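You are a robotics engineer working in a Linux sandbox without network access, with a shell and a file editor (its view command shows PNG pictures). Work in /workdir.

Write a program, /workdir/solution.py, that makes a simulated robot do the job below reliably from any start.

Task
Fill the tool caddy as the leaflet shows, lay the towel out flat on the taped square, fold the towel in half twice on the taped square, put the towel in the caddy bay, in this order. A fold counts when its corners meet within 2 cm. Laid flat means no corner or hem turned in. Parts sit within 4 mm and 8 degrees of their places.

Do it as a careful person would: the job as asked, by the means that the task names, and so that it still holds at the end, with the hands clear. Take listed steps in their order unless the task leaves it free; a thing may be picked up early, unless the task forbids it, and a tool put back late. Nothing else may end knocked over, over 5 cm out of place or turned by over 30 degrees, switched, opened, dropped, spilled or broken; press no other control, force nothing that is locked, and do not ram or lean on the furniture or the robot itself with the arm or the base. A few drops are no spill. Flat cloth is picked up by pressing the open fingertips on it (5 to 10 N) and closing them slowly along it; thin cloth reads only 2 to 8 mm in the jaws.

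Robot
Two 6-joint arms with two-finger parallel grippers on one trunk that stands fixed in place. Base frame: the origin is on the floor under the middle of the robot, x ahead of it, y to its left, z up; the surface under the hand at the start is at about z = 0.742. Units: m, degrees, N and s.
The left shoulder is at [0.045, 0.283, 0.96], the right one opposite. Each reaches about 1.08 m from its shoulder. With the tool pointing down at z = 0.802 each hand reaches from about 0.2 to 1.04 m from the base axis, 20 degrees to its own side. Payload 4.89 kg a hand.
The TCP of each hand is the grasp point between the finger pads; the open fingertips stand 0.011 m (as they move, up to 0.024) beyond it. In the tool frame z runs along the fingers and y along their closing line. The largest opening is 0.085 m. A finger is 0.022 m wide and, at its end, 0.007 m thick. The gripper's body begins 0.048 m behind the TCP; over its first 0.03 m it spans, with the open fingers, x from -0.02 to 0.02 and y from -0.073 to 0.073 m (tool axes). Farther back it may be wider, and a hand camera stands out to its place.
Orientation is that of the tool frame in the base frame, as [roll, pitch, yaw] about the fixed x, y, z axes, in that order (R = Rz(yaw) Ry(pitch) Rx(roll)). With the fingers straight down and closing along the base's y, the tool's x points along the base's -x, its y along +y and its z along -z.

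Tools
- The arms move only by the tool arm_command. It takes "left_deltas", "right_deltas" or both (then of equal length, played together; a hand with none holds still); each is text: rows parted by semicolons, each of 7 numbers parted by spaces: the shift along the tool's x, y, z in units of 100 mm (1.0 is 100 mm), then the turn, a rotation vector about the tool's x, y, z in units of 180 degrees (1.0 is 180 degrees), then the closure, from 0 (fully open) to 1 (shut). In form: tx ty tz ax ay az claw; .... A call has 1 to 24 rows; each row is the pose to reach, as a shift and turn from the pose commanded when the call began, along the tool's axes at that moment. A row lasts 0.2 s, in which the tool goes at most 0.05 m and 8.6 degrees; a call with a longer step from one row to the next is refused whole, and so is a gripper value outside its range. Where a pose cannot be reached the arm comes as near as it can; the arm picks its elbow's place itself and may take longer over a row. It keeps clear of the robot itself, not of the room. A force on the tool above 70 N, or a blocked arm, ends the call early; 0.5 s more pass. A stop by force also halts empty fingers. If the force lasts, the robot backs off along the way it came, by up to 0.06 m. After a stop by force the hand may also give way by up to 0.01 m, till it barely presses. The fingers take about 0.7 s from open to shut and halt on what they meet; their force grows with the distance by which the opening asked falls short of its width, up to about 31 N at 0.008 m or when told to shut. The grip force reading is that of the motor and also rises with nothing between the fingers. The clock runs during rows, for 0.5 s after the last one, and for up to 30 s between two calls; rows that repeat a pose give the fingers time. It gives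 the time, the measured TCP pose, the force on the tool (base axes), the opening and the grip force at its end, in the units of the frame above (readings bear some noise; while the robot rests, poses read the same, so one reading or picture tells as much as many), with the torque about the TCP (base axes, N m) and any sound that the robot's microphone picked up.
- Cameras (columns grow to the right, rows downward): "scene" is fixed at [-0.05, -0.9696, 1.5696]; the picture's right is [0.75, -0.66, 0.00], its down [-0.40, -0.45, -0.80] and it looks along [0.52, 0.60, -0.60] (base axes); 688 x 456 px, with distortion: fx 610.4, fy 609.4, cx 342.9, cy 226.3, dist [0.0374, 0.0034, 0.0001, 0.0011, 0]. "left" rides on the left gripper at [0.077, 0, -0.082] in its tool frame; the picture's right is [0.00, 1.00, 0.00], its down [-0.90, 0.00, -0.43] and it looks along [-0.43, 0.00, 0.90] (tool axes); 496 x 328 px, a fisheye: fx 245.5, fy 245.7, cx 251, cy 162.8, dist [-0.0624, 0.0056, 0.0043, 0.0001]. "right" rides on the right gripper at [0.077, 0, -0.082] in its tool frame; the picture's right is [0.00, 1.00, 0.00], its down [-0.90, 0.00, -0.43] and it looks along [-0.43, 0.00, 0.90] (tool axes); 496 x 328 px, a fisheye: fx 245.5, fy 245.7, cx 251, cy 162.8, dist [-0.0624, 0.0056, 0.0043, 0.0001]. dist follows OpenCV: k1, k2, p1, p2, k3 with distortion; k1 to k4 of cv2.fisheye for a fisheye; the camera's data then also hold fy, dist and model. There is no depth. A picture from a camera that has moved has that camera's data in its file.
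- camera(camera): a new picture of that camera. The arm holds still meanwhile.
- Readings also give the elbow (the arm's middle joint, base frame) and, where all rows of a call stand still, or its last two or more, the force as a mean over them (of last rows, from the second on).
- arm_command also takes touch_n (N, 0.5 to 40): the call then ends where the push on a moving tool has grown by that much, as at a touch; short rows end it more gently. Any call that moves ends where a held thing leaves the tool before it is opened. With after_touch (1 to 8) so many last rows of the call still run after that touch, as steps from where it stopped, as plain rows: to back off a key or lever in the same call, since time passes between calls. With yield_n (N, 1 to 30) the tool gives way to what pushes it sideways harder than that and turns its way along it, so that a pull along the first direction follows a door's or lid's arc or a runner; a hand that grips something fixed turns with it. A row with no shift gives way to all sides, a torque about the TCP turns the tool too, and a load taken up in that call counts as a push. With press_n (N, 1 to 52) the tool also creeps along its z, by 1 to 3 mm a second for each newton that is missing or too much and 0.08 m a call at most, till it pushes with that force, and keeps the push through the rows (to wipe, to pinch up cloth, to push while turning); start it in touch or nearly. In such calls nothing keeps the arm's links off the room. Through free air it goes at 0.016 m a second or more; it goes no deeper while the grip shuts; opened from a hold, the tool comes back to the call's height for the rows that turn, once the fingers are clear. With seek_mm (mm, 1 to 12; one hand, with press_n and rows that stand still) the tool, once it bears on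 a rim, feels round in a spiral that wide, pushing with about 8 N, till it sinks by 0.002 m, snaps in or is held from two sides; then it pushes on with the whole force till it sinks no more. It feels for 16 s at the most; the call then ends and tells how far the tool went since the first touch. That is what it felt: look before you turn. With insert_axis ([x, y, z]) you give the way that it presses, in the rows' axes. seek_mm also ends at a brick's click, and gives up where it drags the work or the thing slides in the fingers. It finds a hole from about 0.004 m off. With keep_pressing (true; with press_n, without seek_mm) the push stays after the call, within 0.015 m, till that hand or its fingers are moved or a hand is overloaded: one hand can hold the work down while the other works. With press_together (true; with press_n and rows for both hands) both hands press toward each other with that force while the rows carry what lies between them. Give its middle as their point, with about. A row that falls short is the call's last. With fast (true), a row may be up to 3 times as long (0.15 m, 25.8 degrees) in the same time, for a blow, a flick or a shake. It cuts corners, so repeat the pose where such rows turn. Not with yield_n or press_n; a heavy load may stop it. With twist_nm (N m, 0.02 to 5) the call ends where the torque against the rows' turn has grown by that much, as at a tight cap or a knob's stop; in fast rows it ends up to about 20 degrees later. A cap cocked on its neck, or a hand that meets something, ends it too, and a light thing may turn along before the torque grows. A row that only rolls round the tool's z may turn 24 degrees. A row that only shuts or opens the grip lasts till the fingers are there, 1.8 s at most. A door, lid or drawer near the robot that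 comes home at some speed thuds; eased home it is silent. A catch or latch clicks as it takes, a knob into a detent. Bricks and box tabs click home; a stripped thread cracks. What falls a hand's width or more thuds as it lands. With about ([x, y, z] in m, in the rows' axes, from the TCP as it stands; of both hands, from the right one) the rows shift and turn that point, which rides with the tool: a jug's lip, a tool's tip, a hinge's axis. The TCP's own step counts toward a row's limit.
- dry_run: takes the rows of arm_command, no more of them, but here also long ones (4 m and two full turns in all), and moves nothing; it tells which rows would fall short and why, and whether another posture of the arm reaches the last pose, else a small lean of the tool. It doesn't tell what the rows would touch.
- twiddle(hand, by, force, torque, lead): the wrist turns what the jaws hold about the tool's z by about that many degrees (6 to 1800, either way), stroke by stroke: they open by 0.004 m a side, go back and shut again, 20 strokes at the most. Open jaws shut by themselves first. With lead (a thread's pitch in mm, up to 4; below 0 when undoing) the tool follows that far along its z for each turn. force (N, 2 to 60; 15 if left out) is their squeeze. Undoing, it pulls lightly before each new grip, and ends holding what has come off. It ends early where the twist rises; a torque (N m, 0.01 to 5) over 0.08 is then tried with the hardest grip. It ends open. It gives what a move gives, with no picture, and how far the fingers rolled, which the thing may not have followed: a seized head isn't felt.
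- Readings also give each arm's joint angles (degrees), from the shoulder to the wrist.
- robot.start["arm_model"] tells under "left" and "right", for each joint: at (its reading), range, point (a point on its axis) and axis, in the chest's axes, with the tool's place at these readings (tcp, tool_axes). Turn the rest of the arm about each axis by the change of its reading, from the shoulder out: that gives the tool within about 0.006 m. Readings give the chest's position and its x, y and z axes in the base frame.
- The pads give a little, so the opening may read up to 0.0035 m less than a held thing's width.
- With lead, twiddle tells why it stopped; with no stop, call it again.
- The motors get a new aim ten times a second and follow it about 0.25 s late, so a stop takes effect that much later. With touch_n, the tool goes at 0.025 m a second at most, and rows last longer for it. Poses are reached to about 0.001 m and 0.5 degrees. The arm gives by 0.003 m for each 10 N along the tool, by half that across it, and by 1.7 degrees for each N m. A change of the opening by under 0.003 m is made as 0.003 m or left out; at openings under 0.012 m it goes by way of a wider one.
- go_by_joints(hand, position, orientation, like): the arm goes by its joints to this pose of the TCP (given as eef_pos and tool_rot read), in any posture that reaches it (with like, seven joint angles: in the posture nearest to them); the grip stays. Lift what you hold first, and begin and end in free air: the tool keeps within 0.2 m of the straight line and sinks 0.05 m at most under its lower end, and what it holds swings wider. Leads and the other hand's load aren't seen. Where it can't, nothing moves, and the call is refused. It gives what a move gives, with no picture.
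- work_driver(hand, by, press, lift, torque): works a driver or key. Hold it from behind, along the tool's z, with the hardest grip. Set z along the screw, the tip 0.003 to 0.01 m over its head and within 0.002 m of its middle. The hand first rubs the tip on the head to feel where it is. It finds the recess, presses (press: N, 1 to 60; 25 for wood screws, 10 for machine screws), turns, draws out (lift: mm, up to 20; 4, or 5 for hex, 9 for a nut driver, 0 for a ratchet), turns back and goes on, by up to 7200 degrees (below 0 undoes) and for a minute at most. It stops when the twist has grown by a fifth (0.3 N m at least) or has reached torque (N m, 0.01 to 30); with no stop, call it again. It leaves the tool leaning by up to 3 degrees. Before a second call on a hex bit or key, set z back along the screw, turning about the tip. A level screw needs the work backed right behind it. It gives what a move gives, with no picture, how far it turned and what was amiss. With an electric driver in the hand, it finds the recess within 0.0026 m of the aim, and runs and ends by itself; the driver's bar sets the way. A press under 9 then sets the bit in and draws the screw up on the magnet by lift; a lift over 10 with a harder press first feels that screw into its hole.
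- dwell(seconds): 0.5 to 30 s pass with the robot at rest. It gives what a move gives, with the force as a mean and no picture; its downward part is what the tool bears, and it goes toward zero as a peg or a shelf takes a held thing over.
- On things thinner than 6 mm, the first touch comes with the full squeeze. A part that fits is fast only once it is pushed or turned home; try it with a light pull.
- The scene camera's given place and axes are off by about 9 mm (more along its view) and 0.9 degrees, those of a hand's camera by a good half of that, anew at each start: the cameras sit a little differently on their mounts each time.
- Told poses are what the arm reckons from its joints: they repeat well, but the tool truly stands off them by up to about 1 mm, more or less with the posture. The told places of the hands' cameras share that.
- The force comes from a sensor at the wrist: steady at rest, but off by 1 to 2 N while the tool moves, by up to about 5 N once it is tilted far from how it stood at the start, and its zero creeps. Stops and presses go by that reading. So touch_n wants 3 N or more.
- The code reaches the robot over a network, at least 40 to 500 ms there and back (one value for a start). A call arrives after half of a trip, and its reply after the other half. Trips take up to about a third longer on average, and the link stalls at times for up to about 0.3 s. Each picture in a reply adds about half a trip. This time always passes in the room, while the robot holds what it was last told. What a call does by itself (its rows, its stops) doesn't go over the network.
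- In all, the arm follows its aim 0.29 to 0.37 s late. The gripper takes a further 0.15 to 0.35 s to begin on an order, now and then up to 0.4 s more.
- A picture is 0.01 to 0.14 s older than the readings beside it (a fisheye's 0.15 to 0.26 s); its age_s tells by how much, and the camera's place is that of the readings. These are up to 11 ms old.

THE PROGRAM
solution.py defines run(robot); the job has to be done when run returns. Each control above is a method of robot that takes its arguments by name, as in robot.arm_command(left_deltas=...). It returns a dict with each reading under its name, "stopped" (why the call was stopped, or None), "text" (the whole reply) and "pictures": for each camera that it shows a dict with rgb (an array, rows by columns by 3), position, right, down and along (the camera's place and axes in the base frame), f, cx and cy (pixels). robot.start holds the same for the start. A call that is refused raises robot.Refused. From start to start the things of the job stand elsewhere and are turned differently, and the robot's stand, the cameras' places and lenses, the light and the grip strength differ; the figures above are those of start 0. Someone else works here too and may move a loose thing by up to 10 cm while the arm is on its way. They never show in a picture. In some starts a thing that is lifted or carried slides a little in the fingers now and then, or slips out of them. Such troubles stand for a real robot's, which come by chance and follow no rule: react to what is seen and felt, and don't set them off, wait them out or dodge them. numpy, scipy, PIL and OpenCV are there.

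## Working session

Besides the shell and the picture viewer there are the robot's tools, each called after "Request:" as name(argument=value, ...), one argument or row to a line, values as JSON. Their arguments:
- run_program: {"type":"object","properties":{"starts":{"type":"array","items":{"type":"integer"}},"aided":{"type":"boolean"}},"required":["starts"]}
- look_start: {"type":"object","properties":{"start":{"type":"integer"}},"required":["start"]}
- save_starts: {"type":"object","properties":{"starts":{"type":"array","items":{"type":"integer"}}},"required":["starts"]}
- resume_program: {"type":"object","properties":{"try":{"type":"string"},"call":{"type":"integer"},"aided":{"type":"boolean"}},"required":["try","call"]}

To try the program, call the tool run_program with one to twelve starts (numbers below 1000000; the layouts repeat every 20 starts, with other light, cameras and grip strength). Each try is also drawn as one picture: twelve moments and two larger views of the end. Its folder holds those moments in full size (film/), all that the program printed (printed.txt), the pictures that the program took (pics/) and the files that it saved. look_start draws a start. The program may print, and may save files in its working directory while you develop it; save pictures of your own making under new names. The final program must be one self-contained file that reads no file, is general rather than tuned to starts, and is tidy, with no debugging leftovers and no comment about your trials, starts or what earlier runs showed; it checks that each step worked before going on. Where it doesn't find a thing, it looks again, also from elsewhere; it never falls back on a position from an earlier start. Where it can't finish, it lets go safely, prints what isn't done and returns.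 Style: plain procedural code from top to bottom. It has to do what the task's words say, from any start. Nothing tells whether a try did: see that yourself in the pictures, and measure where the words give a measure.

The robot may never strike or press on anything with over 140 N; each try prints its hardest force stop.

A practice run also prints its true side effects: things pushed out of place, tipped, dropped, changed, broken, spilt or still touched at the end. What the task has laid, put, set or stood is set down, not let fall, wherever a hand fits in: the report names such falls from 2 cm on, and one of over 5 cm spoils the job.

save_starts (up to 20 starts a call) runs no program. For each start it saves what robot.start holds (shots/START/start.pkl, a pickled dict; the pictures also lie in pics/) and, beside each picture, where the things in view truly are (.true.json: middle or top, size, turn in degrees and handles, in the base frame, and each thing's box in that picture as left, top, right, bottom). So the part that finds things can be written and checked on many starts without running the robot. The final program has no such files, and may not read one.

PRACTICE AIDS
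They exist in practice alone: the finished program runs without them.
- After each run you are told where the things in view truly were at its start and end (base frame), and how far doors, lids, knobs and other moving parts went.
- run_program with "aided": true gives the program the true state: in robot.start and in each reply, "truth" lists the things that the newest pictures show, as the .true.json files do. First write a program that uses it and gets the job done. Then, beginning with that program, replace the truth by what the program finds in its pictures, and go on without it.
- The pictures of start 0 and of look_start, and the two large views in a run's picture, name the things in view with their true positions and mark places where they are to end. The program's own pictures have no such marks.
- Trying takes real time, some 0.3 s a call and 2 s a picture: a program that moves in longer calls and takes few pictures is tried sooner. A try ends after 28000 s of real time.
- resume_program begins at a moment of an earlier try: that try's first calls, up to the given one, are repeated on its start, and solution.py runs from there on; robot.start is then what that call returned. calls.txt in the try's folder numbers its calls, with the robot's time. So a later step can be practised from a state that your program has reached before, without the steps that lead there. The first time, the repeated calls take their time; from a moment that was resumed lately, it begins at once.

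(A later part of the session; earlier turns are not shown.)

View /workdir/v/scene_12.jpg

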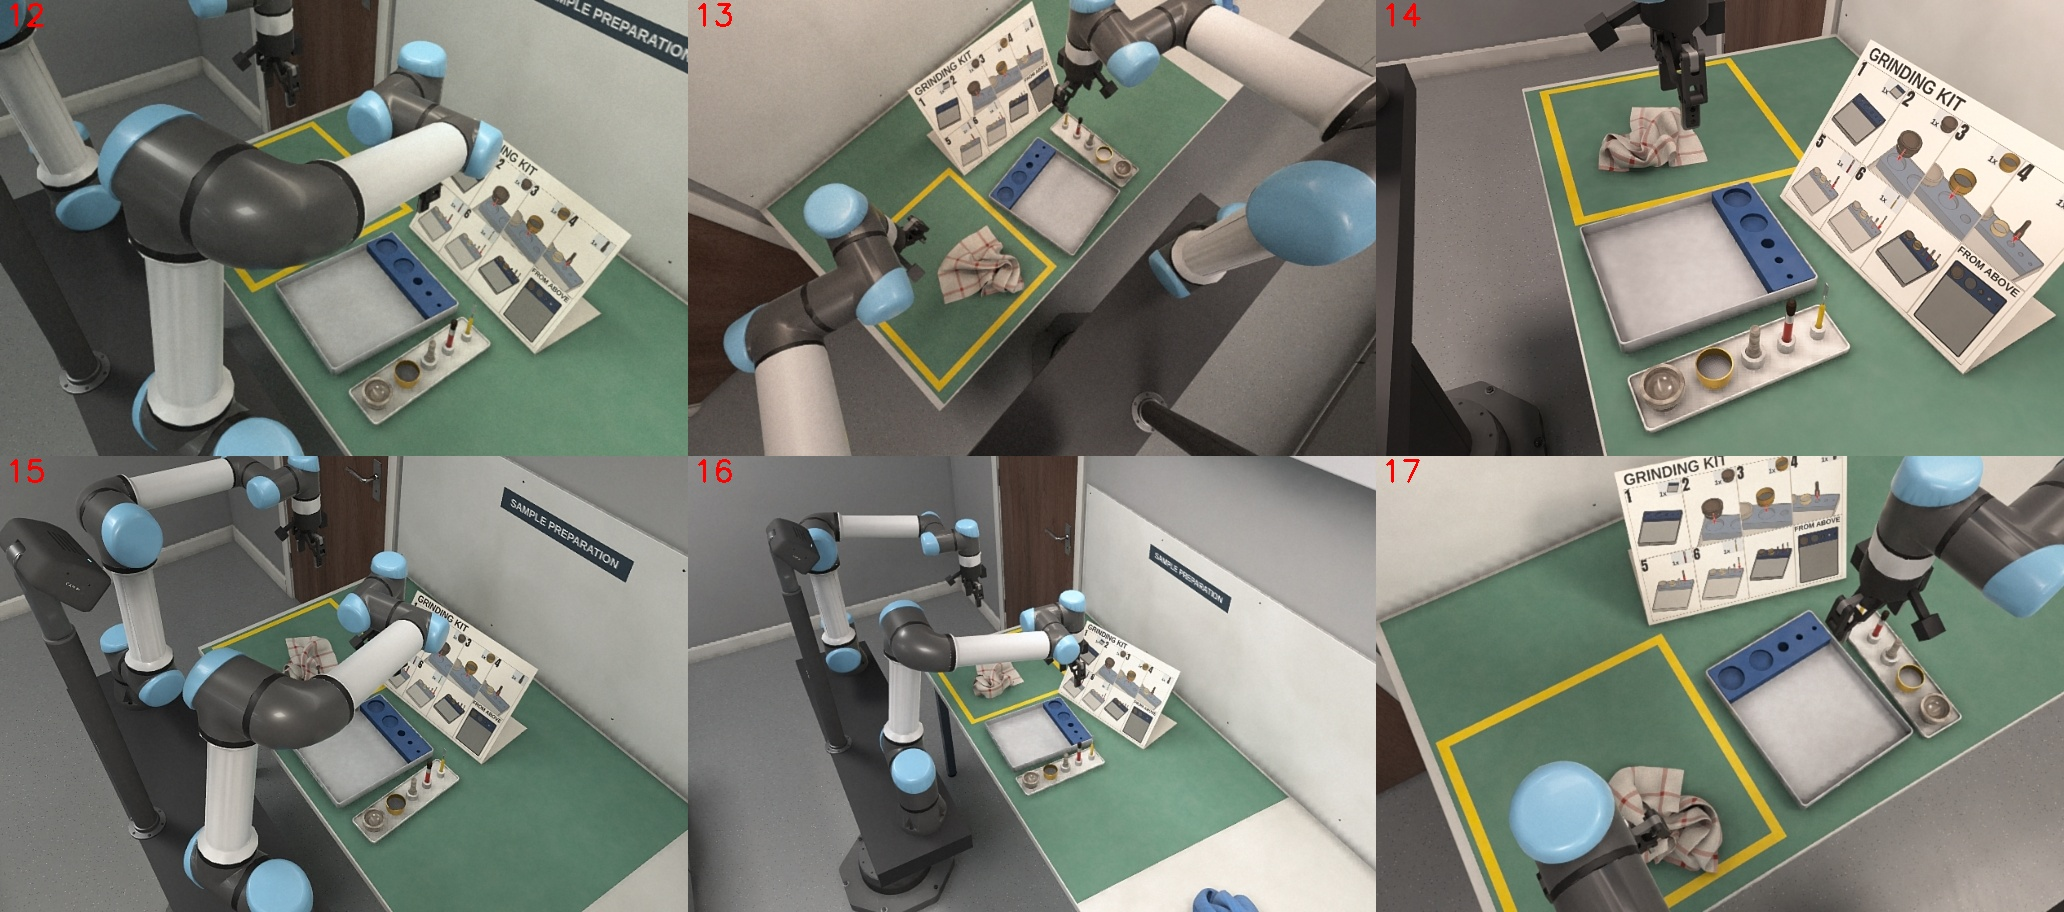

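View /workdir/v/right.jpg

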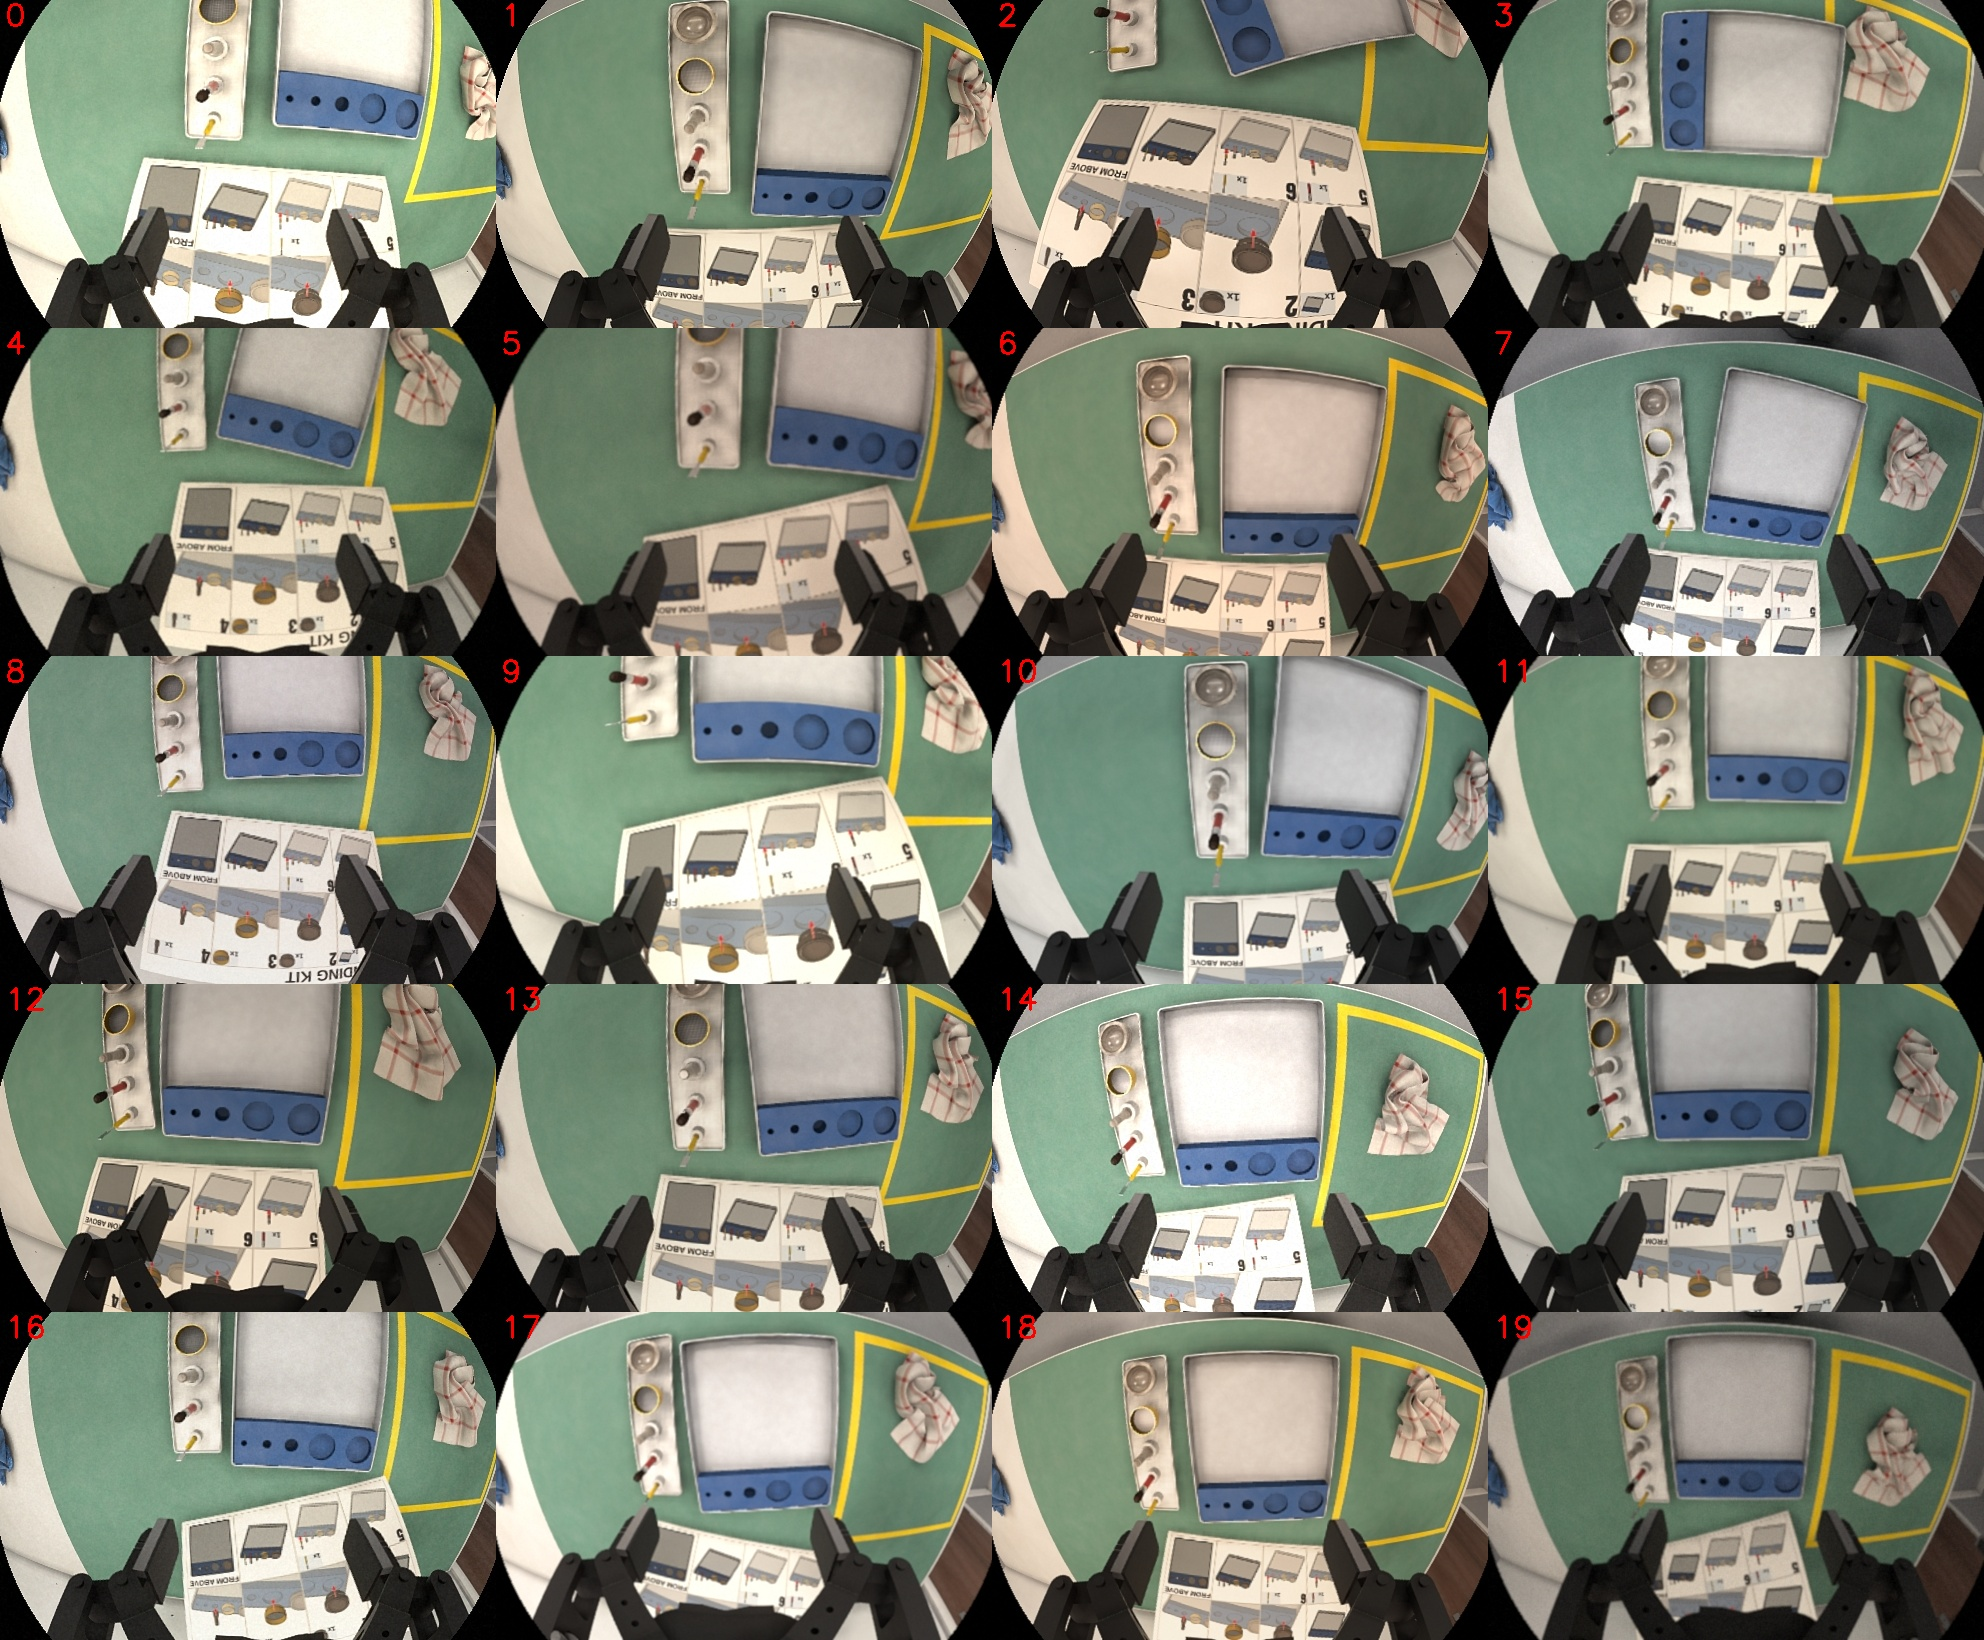

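```bash
cd /workdir; mkdir -p dev; cat > solution.py <<'EOF'
import numpy as np, time, pickle, os, sys
from scipy.spatial.transform import Rotation as Rot
def down(yaw=0, pitch=0):
    return Rot.from_euler('z',yaw,degrees=True)*Rot.from_euler('y',-pitch,degrees=True)*Rot.from_euler('xyz',[180,0,180],degrees=True)
def run(robot):
    print(os.getcwd(), os.listdir('.'), [m for m in dir(robot) if not m.startswith('_')])
    try: print(os.listdir('/workdir'))
    except Exception as e: print(e)
    st={'r':robot.start}
    T={t['name']:t for t in robot.start['truth']}
    def move(h,p,R,g=0):
        r=st['r']; p0=np.array(r[h+'_eef_pos']); R0=Rot.from_euler('xyz',r[h+'_tool_rot'],degrees=True)
        d=R0.inv().apply(np.array(p)-p0); w=(R0.inv()*R).as_rotvec(degrees=True)
        n=int(max(np.linalg.norm(d)/0.045,np.linalg.norm(w)/8,1))+1
        rows=';'.join(' '.join('%.5f'%v for v in [*(d*k/n*10),*(w*k/n/180),g]) for k in range(1,n+1))
        t=time.time()
        st['r']=robot.arm_command(**{h+'_deltas':rows})
        print('move',n,time.time()-t,st['r']['clock'],st['r'][h+'_eef_pos'],p,st['r'][h+'_tool_rot'],list(st['r'].get('pictures',{})))
    def pic(h):
        t=time.time(); r=robot.camera(camera=h); print('pic',time.time()-t, list(r)); return r
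    L=np.array(T['grinding kit leaflet']['centre'])
    move('right',L+[-0.17,0.09,0.10],down(0,25)); print(st['r']['text'])
    r=pic('right'); print(r['text'])
    move('right',L+[-0.17,-0.09,0.10],down(0,25)); pic('right')
    move('right',L+[-0.17,-0.09,0.0],down(0,25)); pic('right')
    move('right',L+[-0.17,0.09,0.0],down(0,25)); pic('right')
    C=np.array(T['tool caddy']['centre'])
    move('right',C+[0.12,0,0.12],down(0,0)); pic('right')
    C=np.array(T['agate pestle']['centre'])
    move('right',C+[0.0,0,0.12],down(0,0)); pic('right')
    move('right',C+[0.0,-0.10,0.06],down(90,30)); pic('right')
    C=np.array(T['towel']['centre'])
    move('left',C+[0.0,0,0.14],down(0,0)); pic('left')
    move('left',C+[-0.1,0,0.3],down(0,-25)); pic('left')
    pic('scene')
EOF
```

```text
(no output)
```

Request:
run_program(
  starts=[0],
  aided=true,
)

```text
start 0: the program ran to its end; ended at 17 s after 19 calls; force stops 0; side effects: none; picture: runs/002_start0/film.png
truly, at the start (base frame, m): tool caddy middle [0.571, -0.225, 0.756], turned -93.0 degrees; agate mortar middle [0.483, -0.424, 0.761], turned -94.0 degrees; brass sieve middle [0.556, -0.428, 0.76], turned -94.0 degrees; agate pestle middle [0.613, -0.432, 0.783], turned -94.0 degrees; powder brush middle [0.664, -0.436, 0.797], turned -94.0 degrees; micro spatula middle [0.715, -0.439, 0.802], turned -94.0 degrees; towel middle [0.616, 0.095, 0.76], its own corners [[0.59, 0.02, 0.743], [0.549, 0.111, 0.743], [0.603, 0.226, 0.743], [0.725, 0.074, 0.743]], 30% lying open; taped square top [0.65, 0.16, 0.742], turned -90.0 degrees; caddy bay top [0.534, -0.223, 0.746], turned -93.0 degrees; grinding kit leaflet middle [0.891, -0.361, 0.875], turned -95.0 degrees; white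 drying tray middle [0.595, -0.431, 0.754], turned -94.0 degrees
truly, at the end (base frame, m): tool caddy middle [0.571, -0.225, 0.756], turned -93.0 degrees; agate mortar middle [0.483, -0.424, 0.761], turned -94.0 degrees; brass sieve middle [0.556, -0.428, 0.76], turned -94.0 degrees; agate pestle middle [0.613, -0.432, 0.783], turned -94.0 degrees; powder brush middle [0.664, -0.436, 0.797], turned -94.0 degrees; micro spatula middle [0.715, -0.439, 0.802], turned -94.0 degrees; towel middle [0.616, 0.095, 0.76], its own corners [[0.59, 0.02, 0.743], [0.549, 0.111, 0.743], [0.603, 0.226, 0.743], [0.725, 0.074, 0.743]], 30% lying open; taped square top [0.65, 0.16, 0.742], turned -90.0 degrees; caddy bay top [0.534, -0.223, 0.746], turned -93.0 degrees; white drying tray middle [0.595, -0.431, 0.754], turned -94.0 degrees; grinding kit leaflet middle [0.891, -0.361, 0.875], turned -95.0 degrees
'pics'] ['Refused', 'start']
['shots', 'solution.py', 'dev', 'v', 'pics', 'start0', 'runs']
move 4 2.7212259769439697 1.5 [0.721, -0.2709, 0.9755] [ 0.721 -0.271  0.975] [179.9, 25.0, 179.8] []
clock: 1.5
left_eef_pos: [0.5603, 0.2304, 0.9839]
left_tool_rot: [180.0, 0.0, -180.0]
left_ft_force: [0.0, -0.1, -0.1]
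left_torque: [0.03, -0.01, 0.0]
left_finger_gap: 0.0853
left_grasp_force: 0.0
left_joint angles: [6.2, 7.8, 0.0, 105.5, 113.3, 90.0, 6.3]
left_elbow: [0.117, 0.4069, 1.381]
right_eef_pos: [0.721, -0.2709, 0.9755]
right_tool_rot: [179.9, 25.0, 179.8]
right_ft_force: [0.6, 0.2, 0.1]
right_torque: [-0.05, 0.06, -0.01]
right_finger_gap: 0.0853
right_grasp_force: 0.0
right_joint angles: [1.5, 19.2, 0.0, 102.9, 147.1, 90.7, 1.6]
right_elbow: [0.2, -0.4089, 1.3609]
right joints allow a turn about the tool's z of: [170.0, -170.0]
chest position: [-0.0001, 0.0001, 0.9599]
chest axes: [[1.0, 0.0, 0.0], [0.0, 1.0, 0.0], [0.0, 0.0, 1.0]]
pic 1.6684002876281738 ['stopped', 'text', 'taken', 'truth', 'pictures']
taken
move 5 3.9056575298309326 3.5 [0.7211, -0.4514, 0.9752] [ 0.721 -0.451  0.975] [-179.7, 25.1, -179.9] []
pic 1.5131237506866455 ['stopped', 'text', 'taken', 'truth', 'pictures']
move 3 3.0725529193878174 4.9 [0.721, -0.4501, 0.8754] [ 0.721 -0.451  0.875] [-180.0, 24.8, 180.0] []
pic 1.6924209594726562 ['stopped', 'text', 'taken', 'truth', 'pictures']
move 4 2.9920501708984375 6.5 [0.7207, -0.271, 0.875] [ 0.721 -0.271  0.875] [179.9, 25.0, -179.7] []
pic 2.1688296794891357 ['stopped', 'text', 'taken', 'truth', 'pictures']
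move 4 2.583634853363037 8.1 [0.6909, -0.225, 0.8759] [ 0.691 -0.225  0.876] [-179.9, 0.0, 179.9] []
pic 1.5694656372070312 ['stopped', 'text', 'taken', 'truth', 'pictures']
move 5 2.9211089611053467 9.9 [0.613, -0.4322, 0.9021] [ 0.613 -0.432  0.903] [179.8, 0.2, 179.9] []
pic 1.3490204811096191 ['stopped', 'text', 'taken', 'truth', 'pictures']
move 12 5.072698354721069 13.1 [0.6127, -0.5313, 0.8428] [ 0.613 -0.532  0.843] [179.9, 30.2, -89.7] []
pic 2.3752729892730713 ['stopped', 'text', 'taken', 'truth', 'pictures']
move 4 1.9399170875549316 14.7 [0.6156, 0.0952, 0.8994] [0.616 0.095 0.9  ] [179.8, -0.1, 180.0] []
pic 1.3745076656341553 ['stopped', 'text', 'taken', 'truth', 'pictures']
move 5 3.354689836502075 16.4 [0.5158, 0.0959, 1.0602] [0.516 0.095 1.06 ] [-179.7, -24.7, 180.0] []
pic 1.6855988502502441 ['stopped', 'text', 'taken', 'truth', 'pictures']
pic 1.6969397068023682 ['stopped', 'text', 'taken', 'truth', 'pictures']
```

```bash
cd /workdir; ls -R runs/002_start0; cat runs/002_start0/calls.txt | head -30; cat > dev/mont.py <<'EOF'
import sys, cv2, numpy as np, os
def mont(files,out,cols=3,scale=1.0,rot=False):
    ims=[]
    for f in files:
        im=cv2.imread(f) if isinstance(f,str) else f
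        if rot: im=cv2.rotate(im,cv2.ROTATE_180)
        im=cv2.resize(im,None,fx=scale,fy=scale,interpolation=cv2.INTER_CUBIC if scale>1 else cv2.INTER_AREA)
        if isinstance(f,str): cv2.putText(im,os.path.basename(f)[:-4],(3,16),0,0.55,(0,0,255),2)
        ims.append(im)
    H=max(i.shape[0] for i in ims);W=max(i.shape[1] for i in ims)
    rows=(len(ims)+cols-1)//cols
    M=np.zeros((rows*H,cols*W,3),np.uint8)
    for k,i in enumerate(ims): M[k//cols*H:k//cols*H+i.shape[0],k%cols*W:k%cols*W+i.shape[1]]=i
    cv2.imwrite(out,M,[cv2.IMWRITE_JPEG_QUALITY,88] if out.endswith('jpg') else [])
if __name__=='__main__':
    mont(sys.argv[4:],sys.argv[1],int(sys.argv[2]),abs(float(sys.argv[3])),float(sys.argv[3])<0)
EOF
P=runs/002_start0/pics; python3 dev/mont.py v/a.jpg 2 -2 $(ls $P/*right.png | head -5 | tail -4)
```

```text
runs/002_start0:
calls.txt
film
film.png
pics
printed.txt
solution.py

runs/002_start0/film:
00_0s.png
01_0s.png
02_6s.png
03_6s.png
04_6s.png
05_13s.png
06_13s.png
07_17s.png
08_17s.png
09_17s.png
10_17s.png
11_17s.png

runs/002_start0/pics:
000_left.json
000_left.png
000_right.json
000_right.png
000_scene.json
000_scene.png
002_right.json
002_right.png
004_right.json
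004_right.png
006_right.json
006_right.png
009_right.json
009_right.png
011_right.json
011_right.png
013_right.json
013_right.png
016_right.json
016_right.png
018_left.json
018_left.png
020_left.json
020_left.png
021_scene.json
021_scene.png
1 1.5 s arm_command
2 1.5 s camera
3 3.5 s arm_command
4 3.6 s camera
5 4.9 s arm_command
6 5.0 s camera
7 6.5 s arm_command
8 6.6 s camera
9 8.1 s arm_command
10 8.2 s camera
11 9.9 s arm_command
12 9.9 s camera
13 13.1 s arm_command
14 13.1 s camera
15 14.7 s arm_command
16 14.7 s camera
17 16.4 s arm_command
18 16.5 s camera
19 16.7 s camera
```

View /workdir/v/a.jpg

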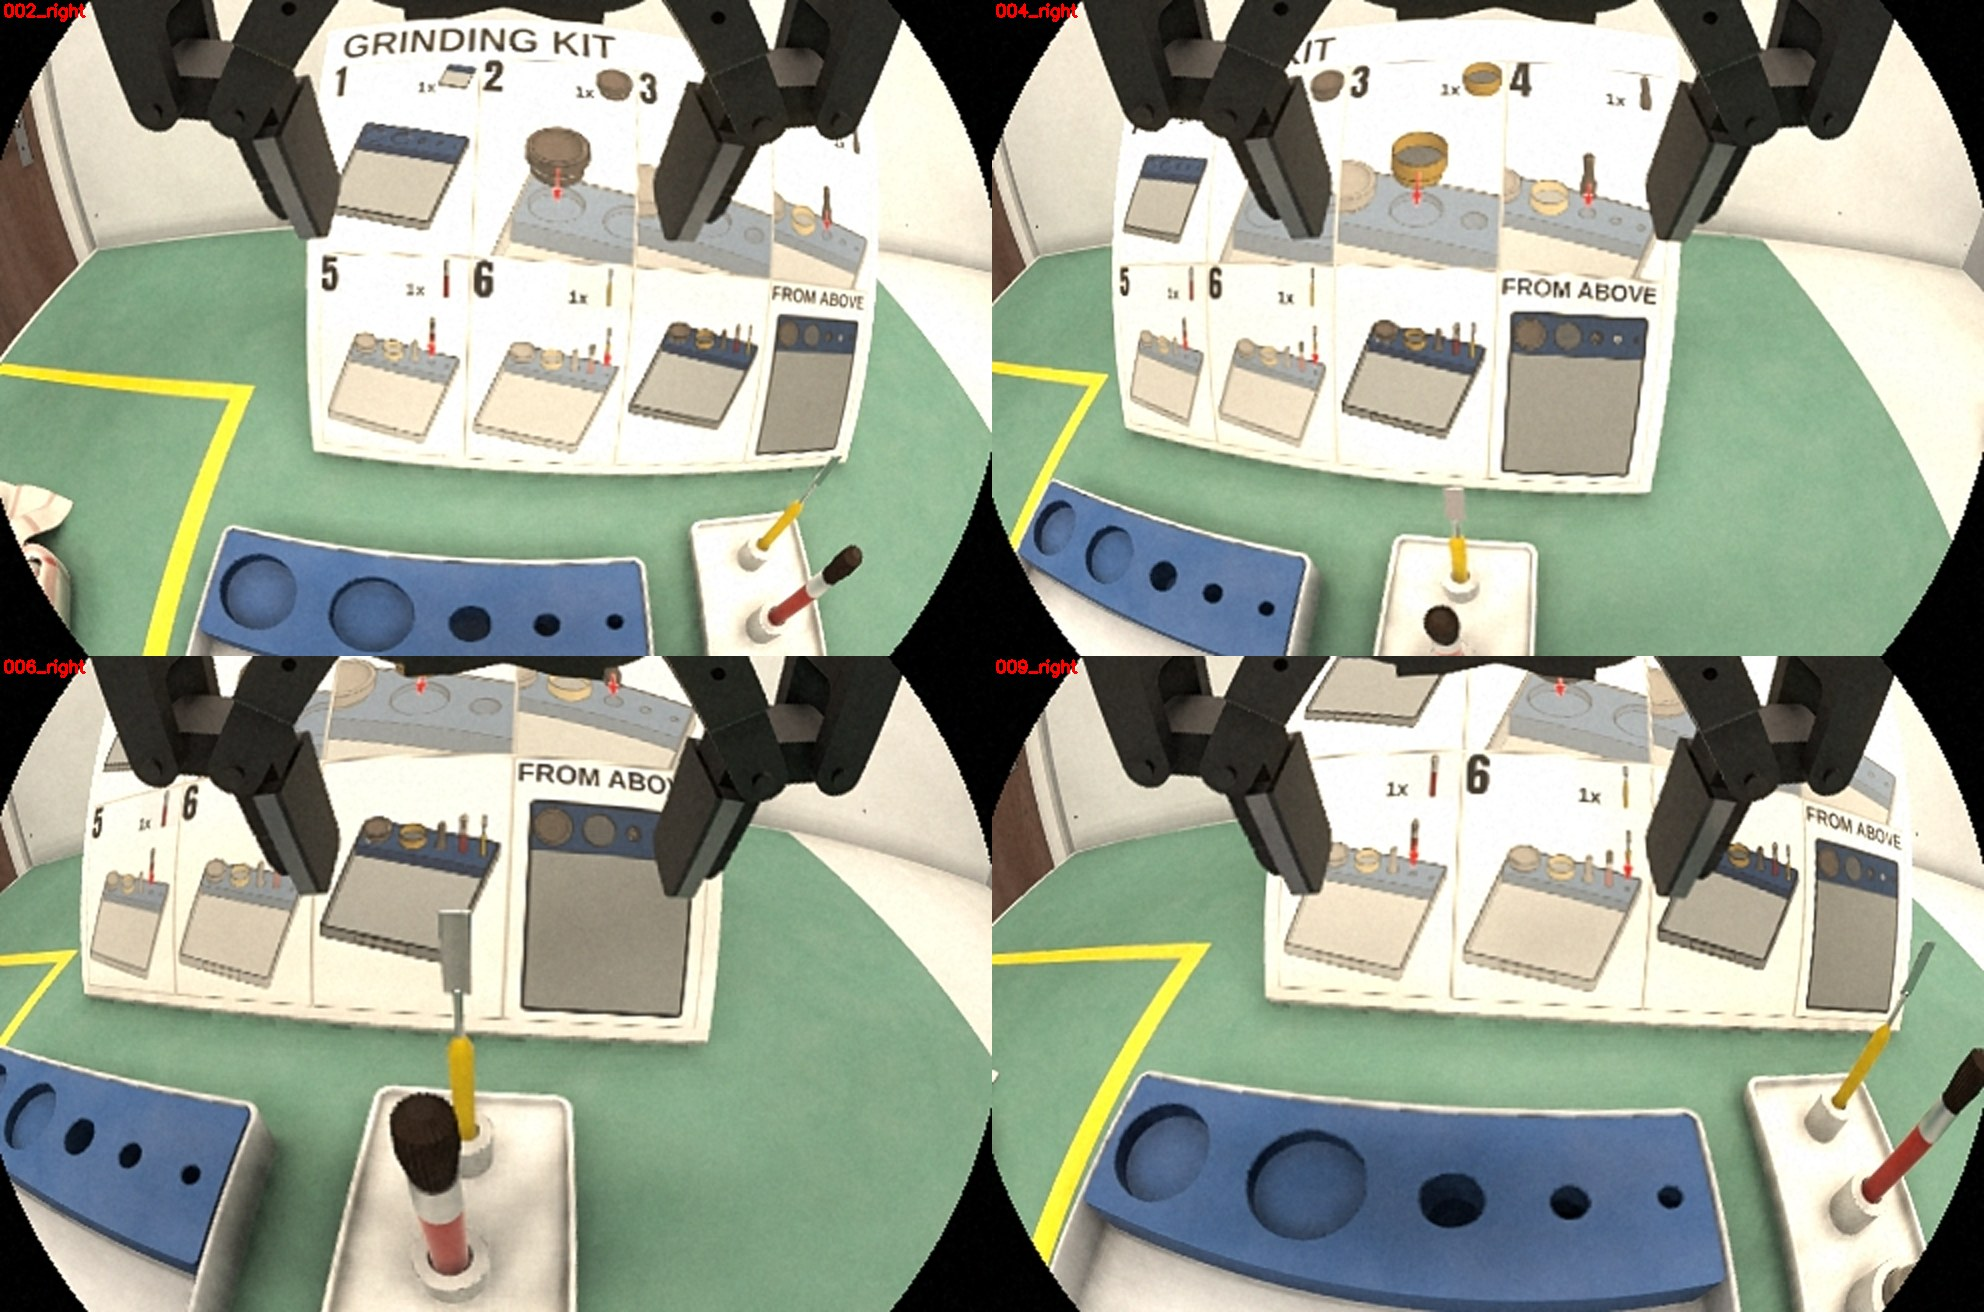

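```bash
cd /workdir; P=runs/002_start0/pics; python3 dev/mont.py v/a.jpg 2 2 $P/011_right.png $P/013_right.png $P/016_right.png $P/018_left.png;  python3 dev/mont.py v/b.jpg 2 1.4 $P/020_left.png $P/021_scene.png
```

```text
(no output)
```

View /workdir/v/a.jpg

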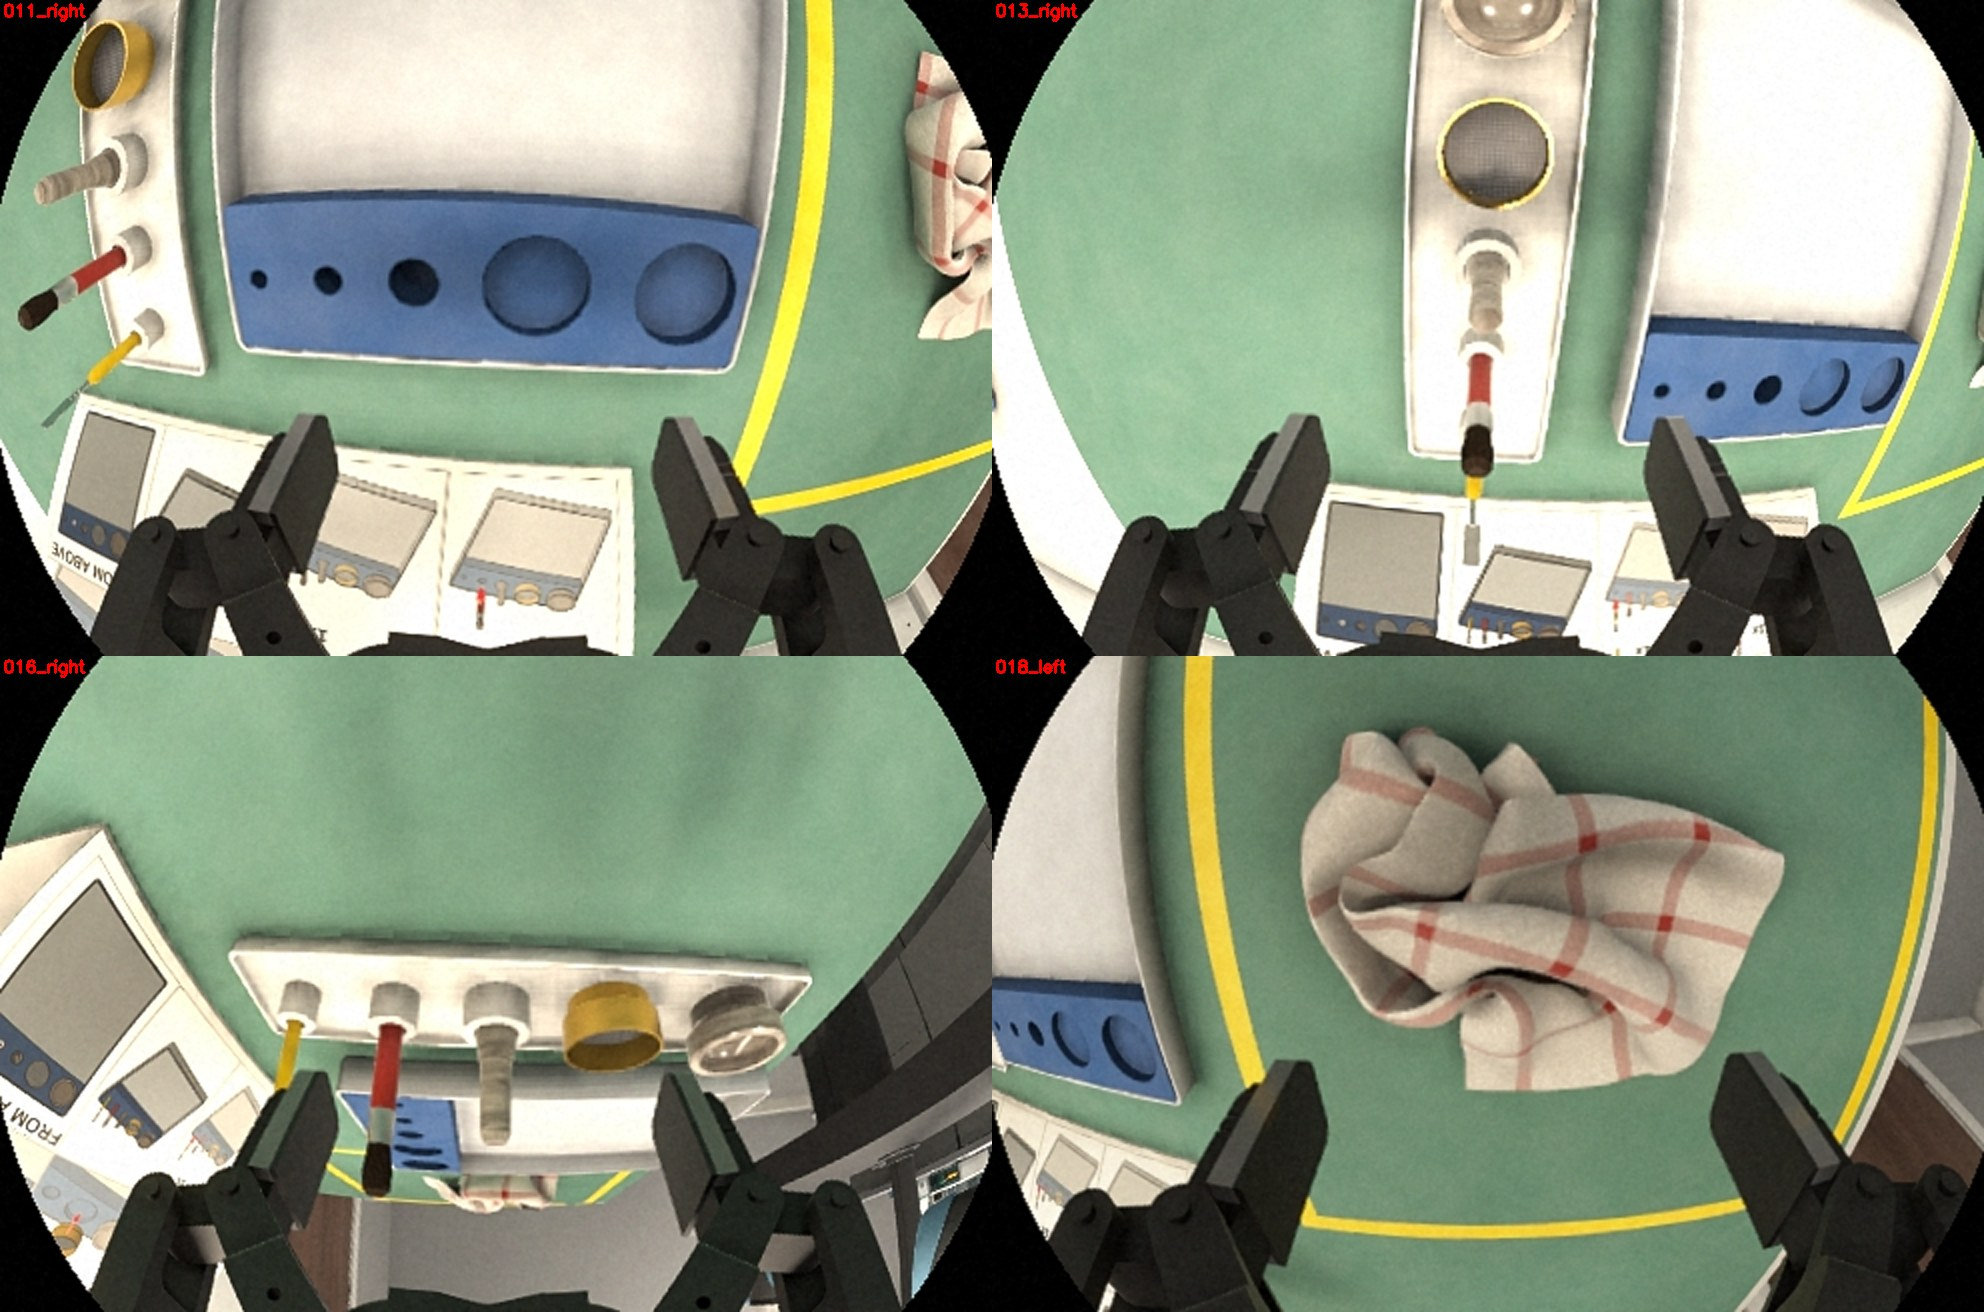

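View /workdir/v/b.jpg

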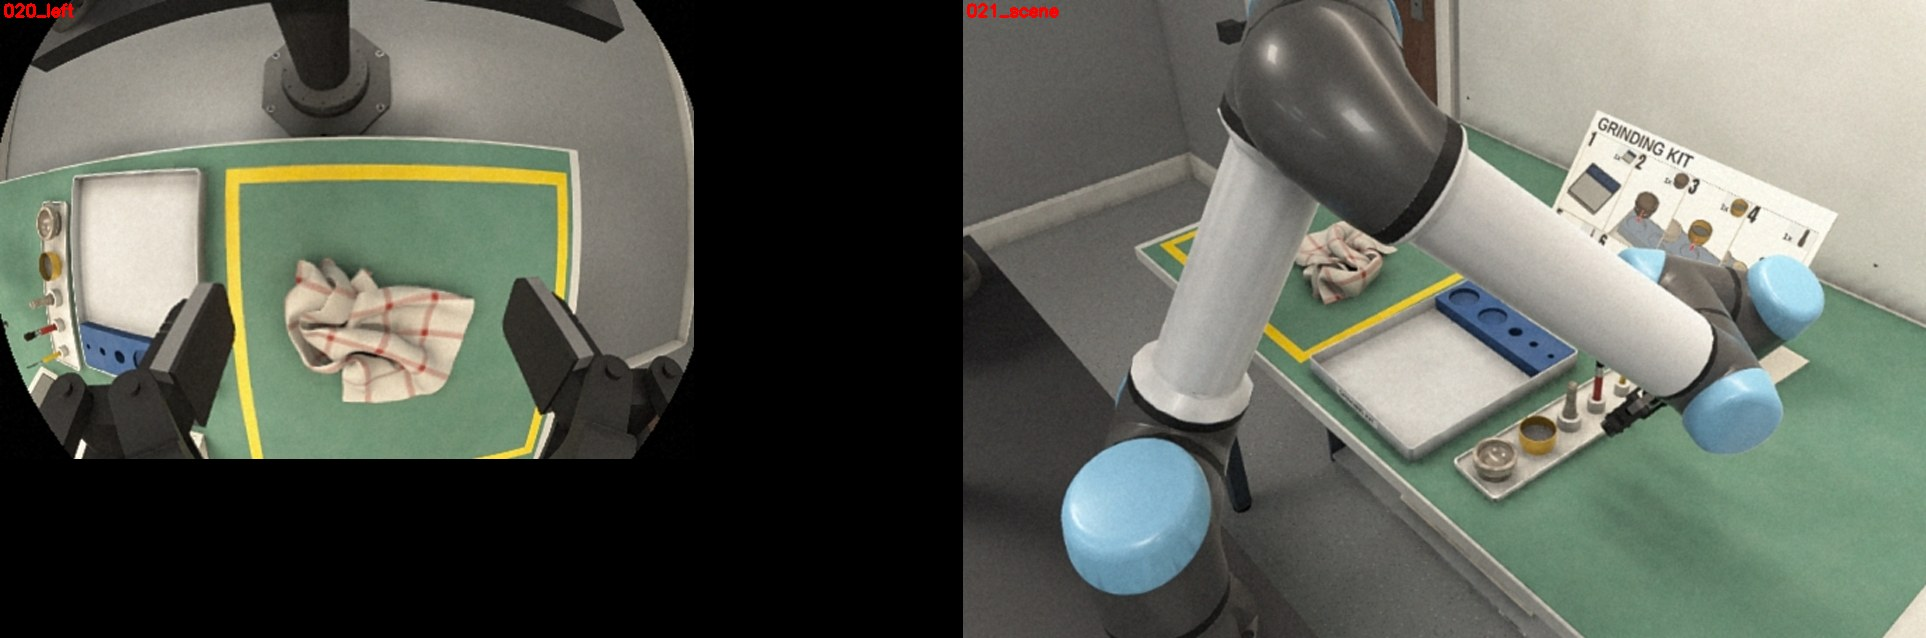

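```bash
cd /workdir; cat > dev/lib0.py <<'EOF'
import numpy as np, time, pickle, os, sys
from scipy.spatial.transform import Rotation as Rot, Slerp
TABLE=0.742
HANDS=('left','right')
S={}
def down(yaw=0, pitch=0, roll=0):
    """pitch>0: fingers point toward the yaw direction (camera looks further ahead)."""
    return Rot.from_euler('z',yaw,degrees=True)*Rot.from_euler('y',-pitch,degrees=True)*Rot.from_euler('x',roll,degrees=True)*Rot.from_euler('xyz',[180,0,180],degrees=True)
def begin(robot):
    S['robot']=robot; S['r']=robot.start; S['truth']=robot.start.get('truth'); S['t0']=time.time()
    S['cmd']={h:meas(h) for h in HANDS}
    S['grip']={h:(0.0 if robot.start[h+'_finger_gap']>0.08 else 1.0 if robot.start[h+'_grasp_force']>5 else 1-robot.start[h+'_finger_gap']/0.085) for h in HANDS}
def meas(h):
    r=S['r']; return np.array(r[h+'_eef_pos']),Rot.from_euler('xyz',r[h+'_tool_rot'],degrees=True)
def claw(gap): return float(np.clip(1-gap/0.085,0,1))
def truth(name):
    for t in S['truth']:
        if t['name']==name: return t
def send(paths,tag='',**kw):
    """paths: hand -> list of (p,R,g), one per row."""
    n=max(len(v) for v in paths.values())
    for a in range(0,n,24):
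        args={}
        for h,path in paths.items():
            path=path+[path[-1]]*(n-len(path))
            p0,R0=S['cmd'][h]; rows=[]
            for p,R,g in path[a:a+24]:
                rows.append(' '.join('%.5f'%v for v in [*(R0.inv().apply(p-p0)*10),*((R0.inv()*R).as_rotvec(degrees=True)/180),g]))
            args[h+'_deltas']=';'.join(rows)
            S['cmd'][h]=(np.array(p),R); S['grip'][h]=g
        r=S['r']=S['robot'].arm_command(**args,**kw)
        if r.get('truth'): S['truth']=r['truth']
        for h in paths:
            if r['stopped'] or 'press_n' in kw or np.linalg.norm(meas(h)[0]-S['cmd'][h][0])>0.008: S['cmd'][h]=meas(h)
        extra=[l for l in r['text'].split('\n') if not l.startswith(('clock','left_','right_','chest','left joints','right joints'))]
        print('%6.1f %5.0f %-8s'%(r['clock'],time.time()-S['t0'],tag),' | '.join('%s %s F%s gap %.4f g%.0f'%(h[0],r[h+'_eef_pos'],r[h+'_ft_force'],r[h+'_finger_gap'],r[h+'_grasp_force']) for h in paths),r['stopped'] or '',extra or '')
        if r['stopped']: break
    return r
def move(tag='',step=0.045,turn=8.0,rows=1,hold=0,opts={},**targets):
    """targets: hand -> waypoint or list of waypoints (p,R,g), None keeps."""
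    W={h:(t if isinstance(t,list) else [t]) for h,t in targets.items()}
    cur={h:(*S['cmd'][h],S['grip'][h]) for h in W}; paths={h:[] for h in W}
    for k in range(max(len(w) for w in W.values())):
        nxt={}
        for h in W:
            w=tuple(W[h][min(k,len(W[h])-1)])+(None,)*3
            nxt[h]=(cur[h][0] if w[0] is None else np.array(w[0],float),cur[h][1] if w[1] is None else w[1],cur[h][2] if w[2] is None else w[2])
        n=max(rows,*[int(np.ceil(max(np.linalg.norm(nxt[h][0]-cur[h][0])/step,np.degrees((cur[h][1].inv()*nxt[h][1]).magnitude())/turn))) for h in W])
        for h in W:
            w=(cur[h][1].inv()*nxt[h][1]).as_rotvec()
            for i in range(1,n+1):
                f=i/n; paths[h].append((cur[h][0]+f*(nxt[h][0]-cur[h][0]),cur[h][1]*Rot.from_rotvec(w*f),cur[h][2]+f*(nxt[h][2]-cur[h][2])))
        cur=nxt
    for h in W: paths[h]+=[paths[h][-1]]*hold
    return send(paths,tag,**opts)
def pic(c,tag=''):
    r=S['robot'].camera(camera=c)
    if r.get('truth'):
        S['truth']=r['truth']; t=truth('towel')
        print('   pic',c,tag,t and (t['own_corners'],t['lies_open'],t['top_z']))
    p=r['pictures'][c]
    S['n']=S.get('n',0)+1
    pickle.dump(dict(pic=p,truth=r.get('truth'),r={k:v for k,v in S['r'].items() if k not in('pictures','truth')},tag=tag,cam=c),open('p%03d_%s_%s.pkl'%(S['n'],c,tag),'wb'))
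    return p
Z=np.array([0,0,1.0])
EOF
cat > solution.py <<'EOF'
import sys; sys.path.insert(0,'/workdir/dev')
from lib0 import *
def run(robot):
    begin(robot)
    t=truth('towel'); C=np.array(t['own_corners']); c=np.array(t['centre']); sq=np.array(truth('taped square')['top'])
    k=np.argmax(np.linalg.norm((C-c)[:,:2],axis=1)); A=C[k]; u=(c-A)*[1,1,0]; u/=np.linalg.norm(u)
    print('corner',k,A,u)
    # closing line along the diagonal
    yaw=np.degrees(np.arctan2(u[1],u[0]))-90; yaw=(yaw+90)%180-90
    g=A+u*0.025; g[2]=TABLE+0.06
    move('over',left=(g+0.04*Z,down(yaw),claw(0.035)))
    pic('left','over')
    g[2]=TABLE+0.035
    move('low',left=(g,))
    g[2]=TABLE+0.01
    move('touch',left=(g,),step=0.005,opts=dict(touch_n=4))
    pic('left','touch')
    move('pinch',left=(None,None,1.0),rows=8,hold=2,opts=dict(press_n=7))
    pic('left','pinched')
    p=S['cmd']['left'][0]
    move('lift',left=(p+0.05*Z,),step=0.02)
    pic('left','lifted')
    H=np.array([sq[0],sq[1]-0.05,TABLE+0.55])
    move('hang',left=(H,down(0)),right=(H+[0,-0.33,-0.22],down(90,65)),step=0.04)
    pic('right','hang'); pic('left','hang')
    move('turn',left=(H,down(-60)))
    pic('right','hang60')
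    move('turn',left=(H,down(-120)))
    pic('right','hang120')
    pic('scene','hang120')
EOF
```

```text
(no output)
```

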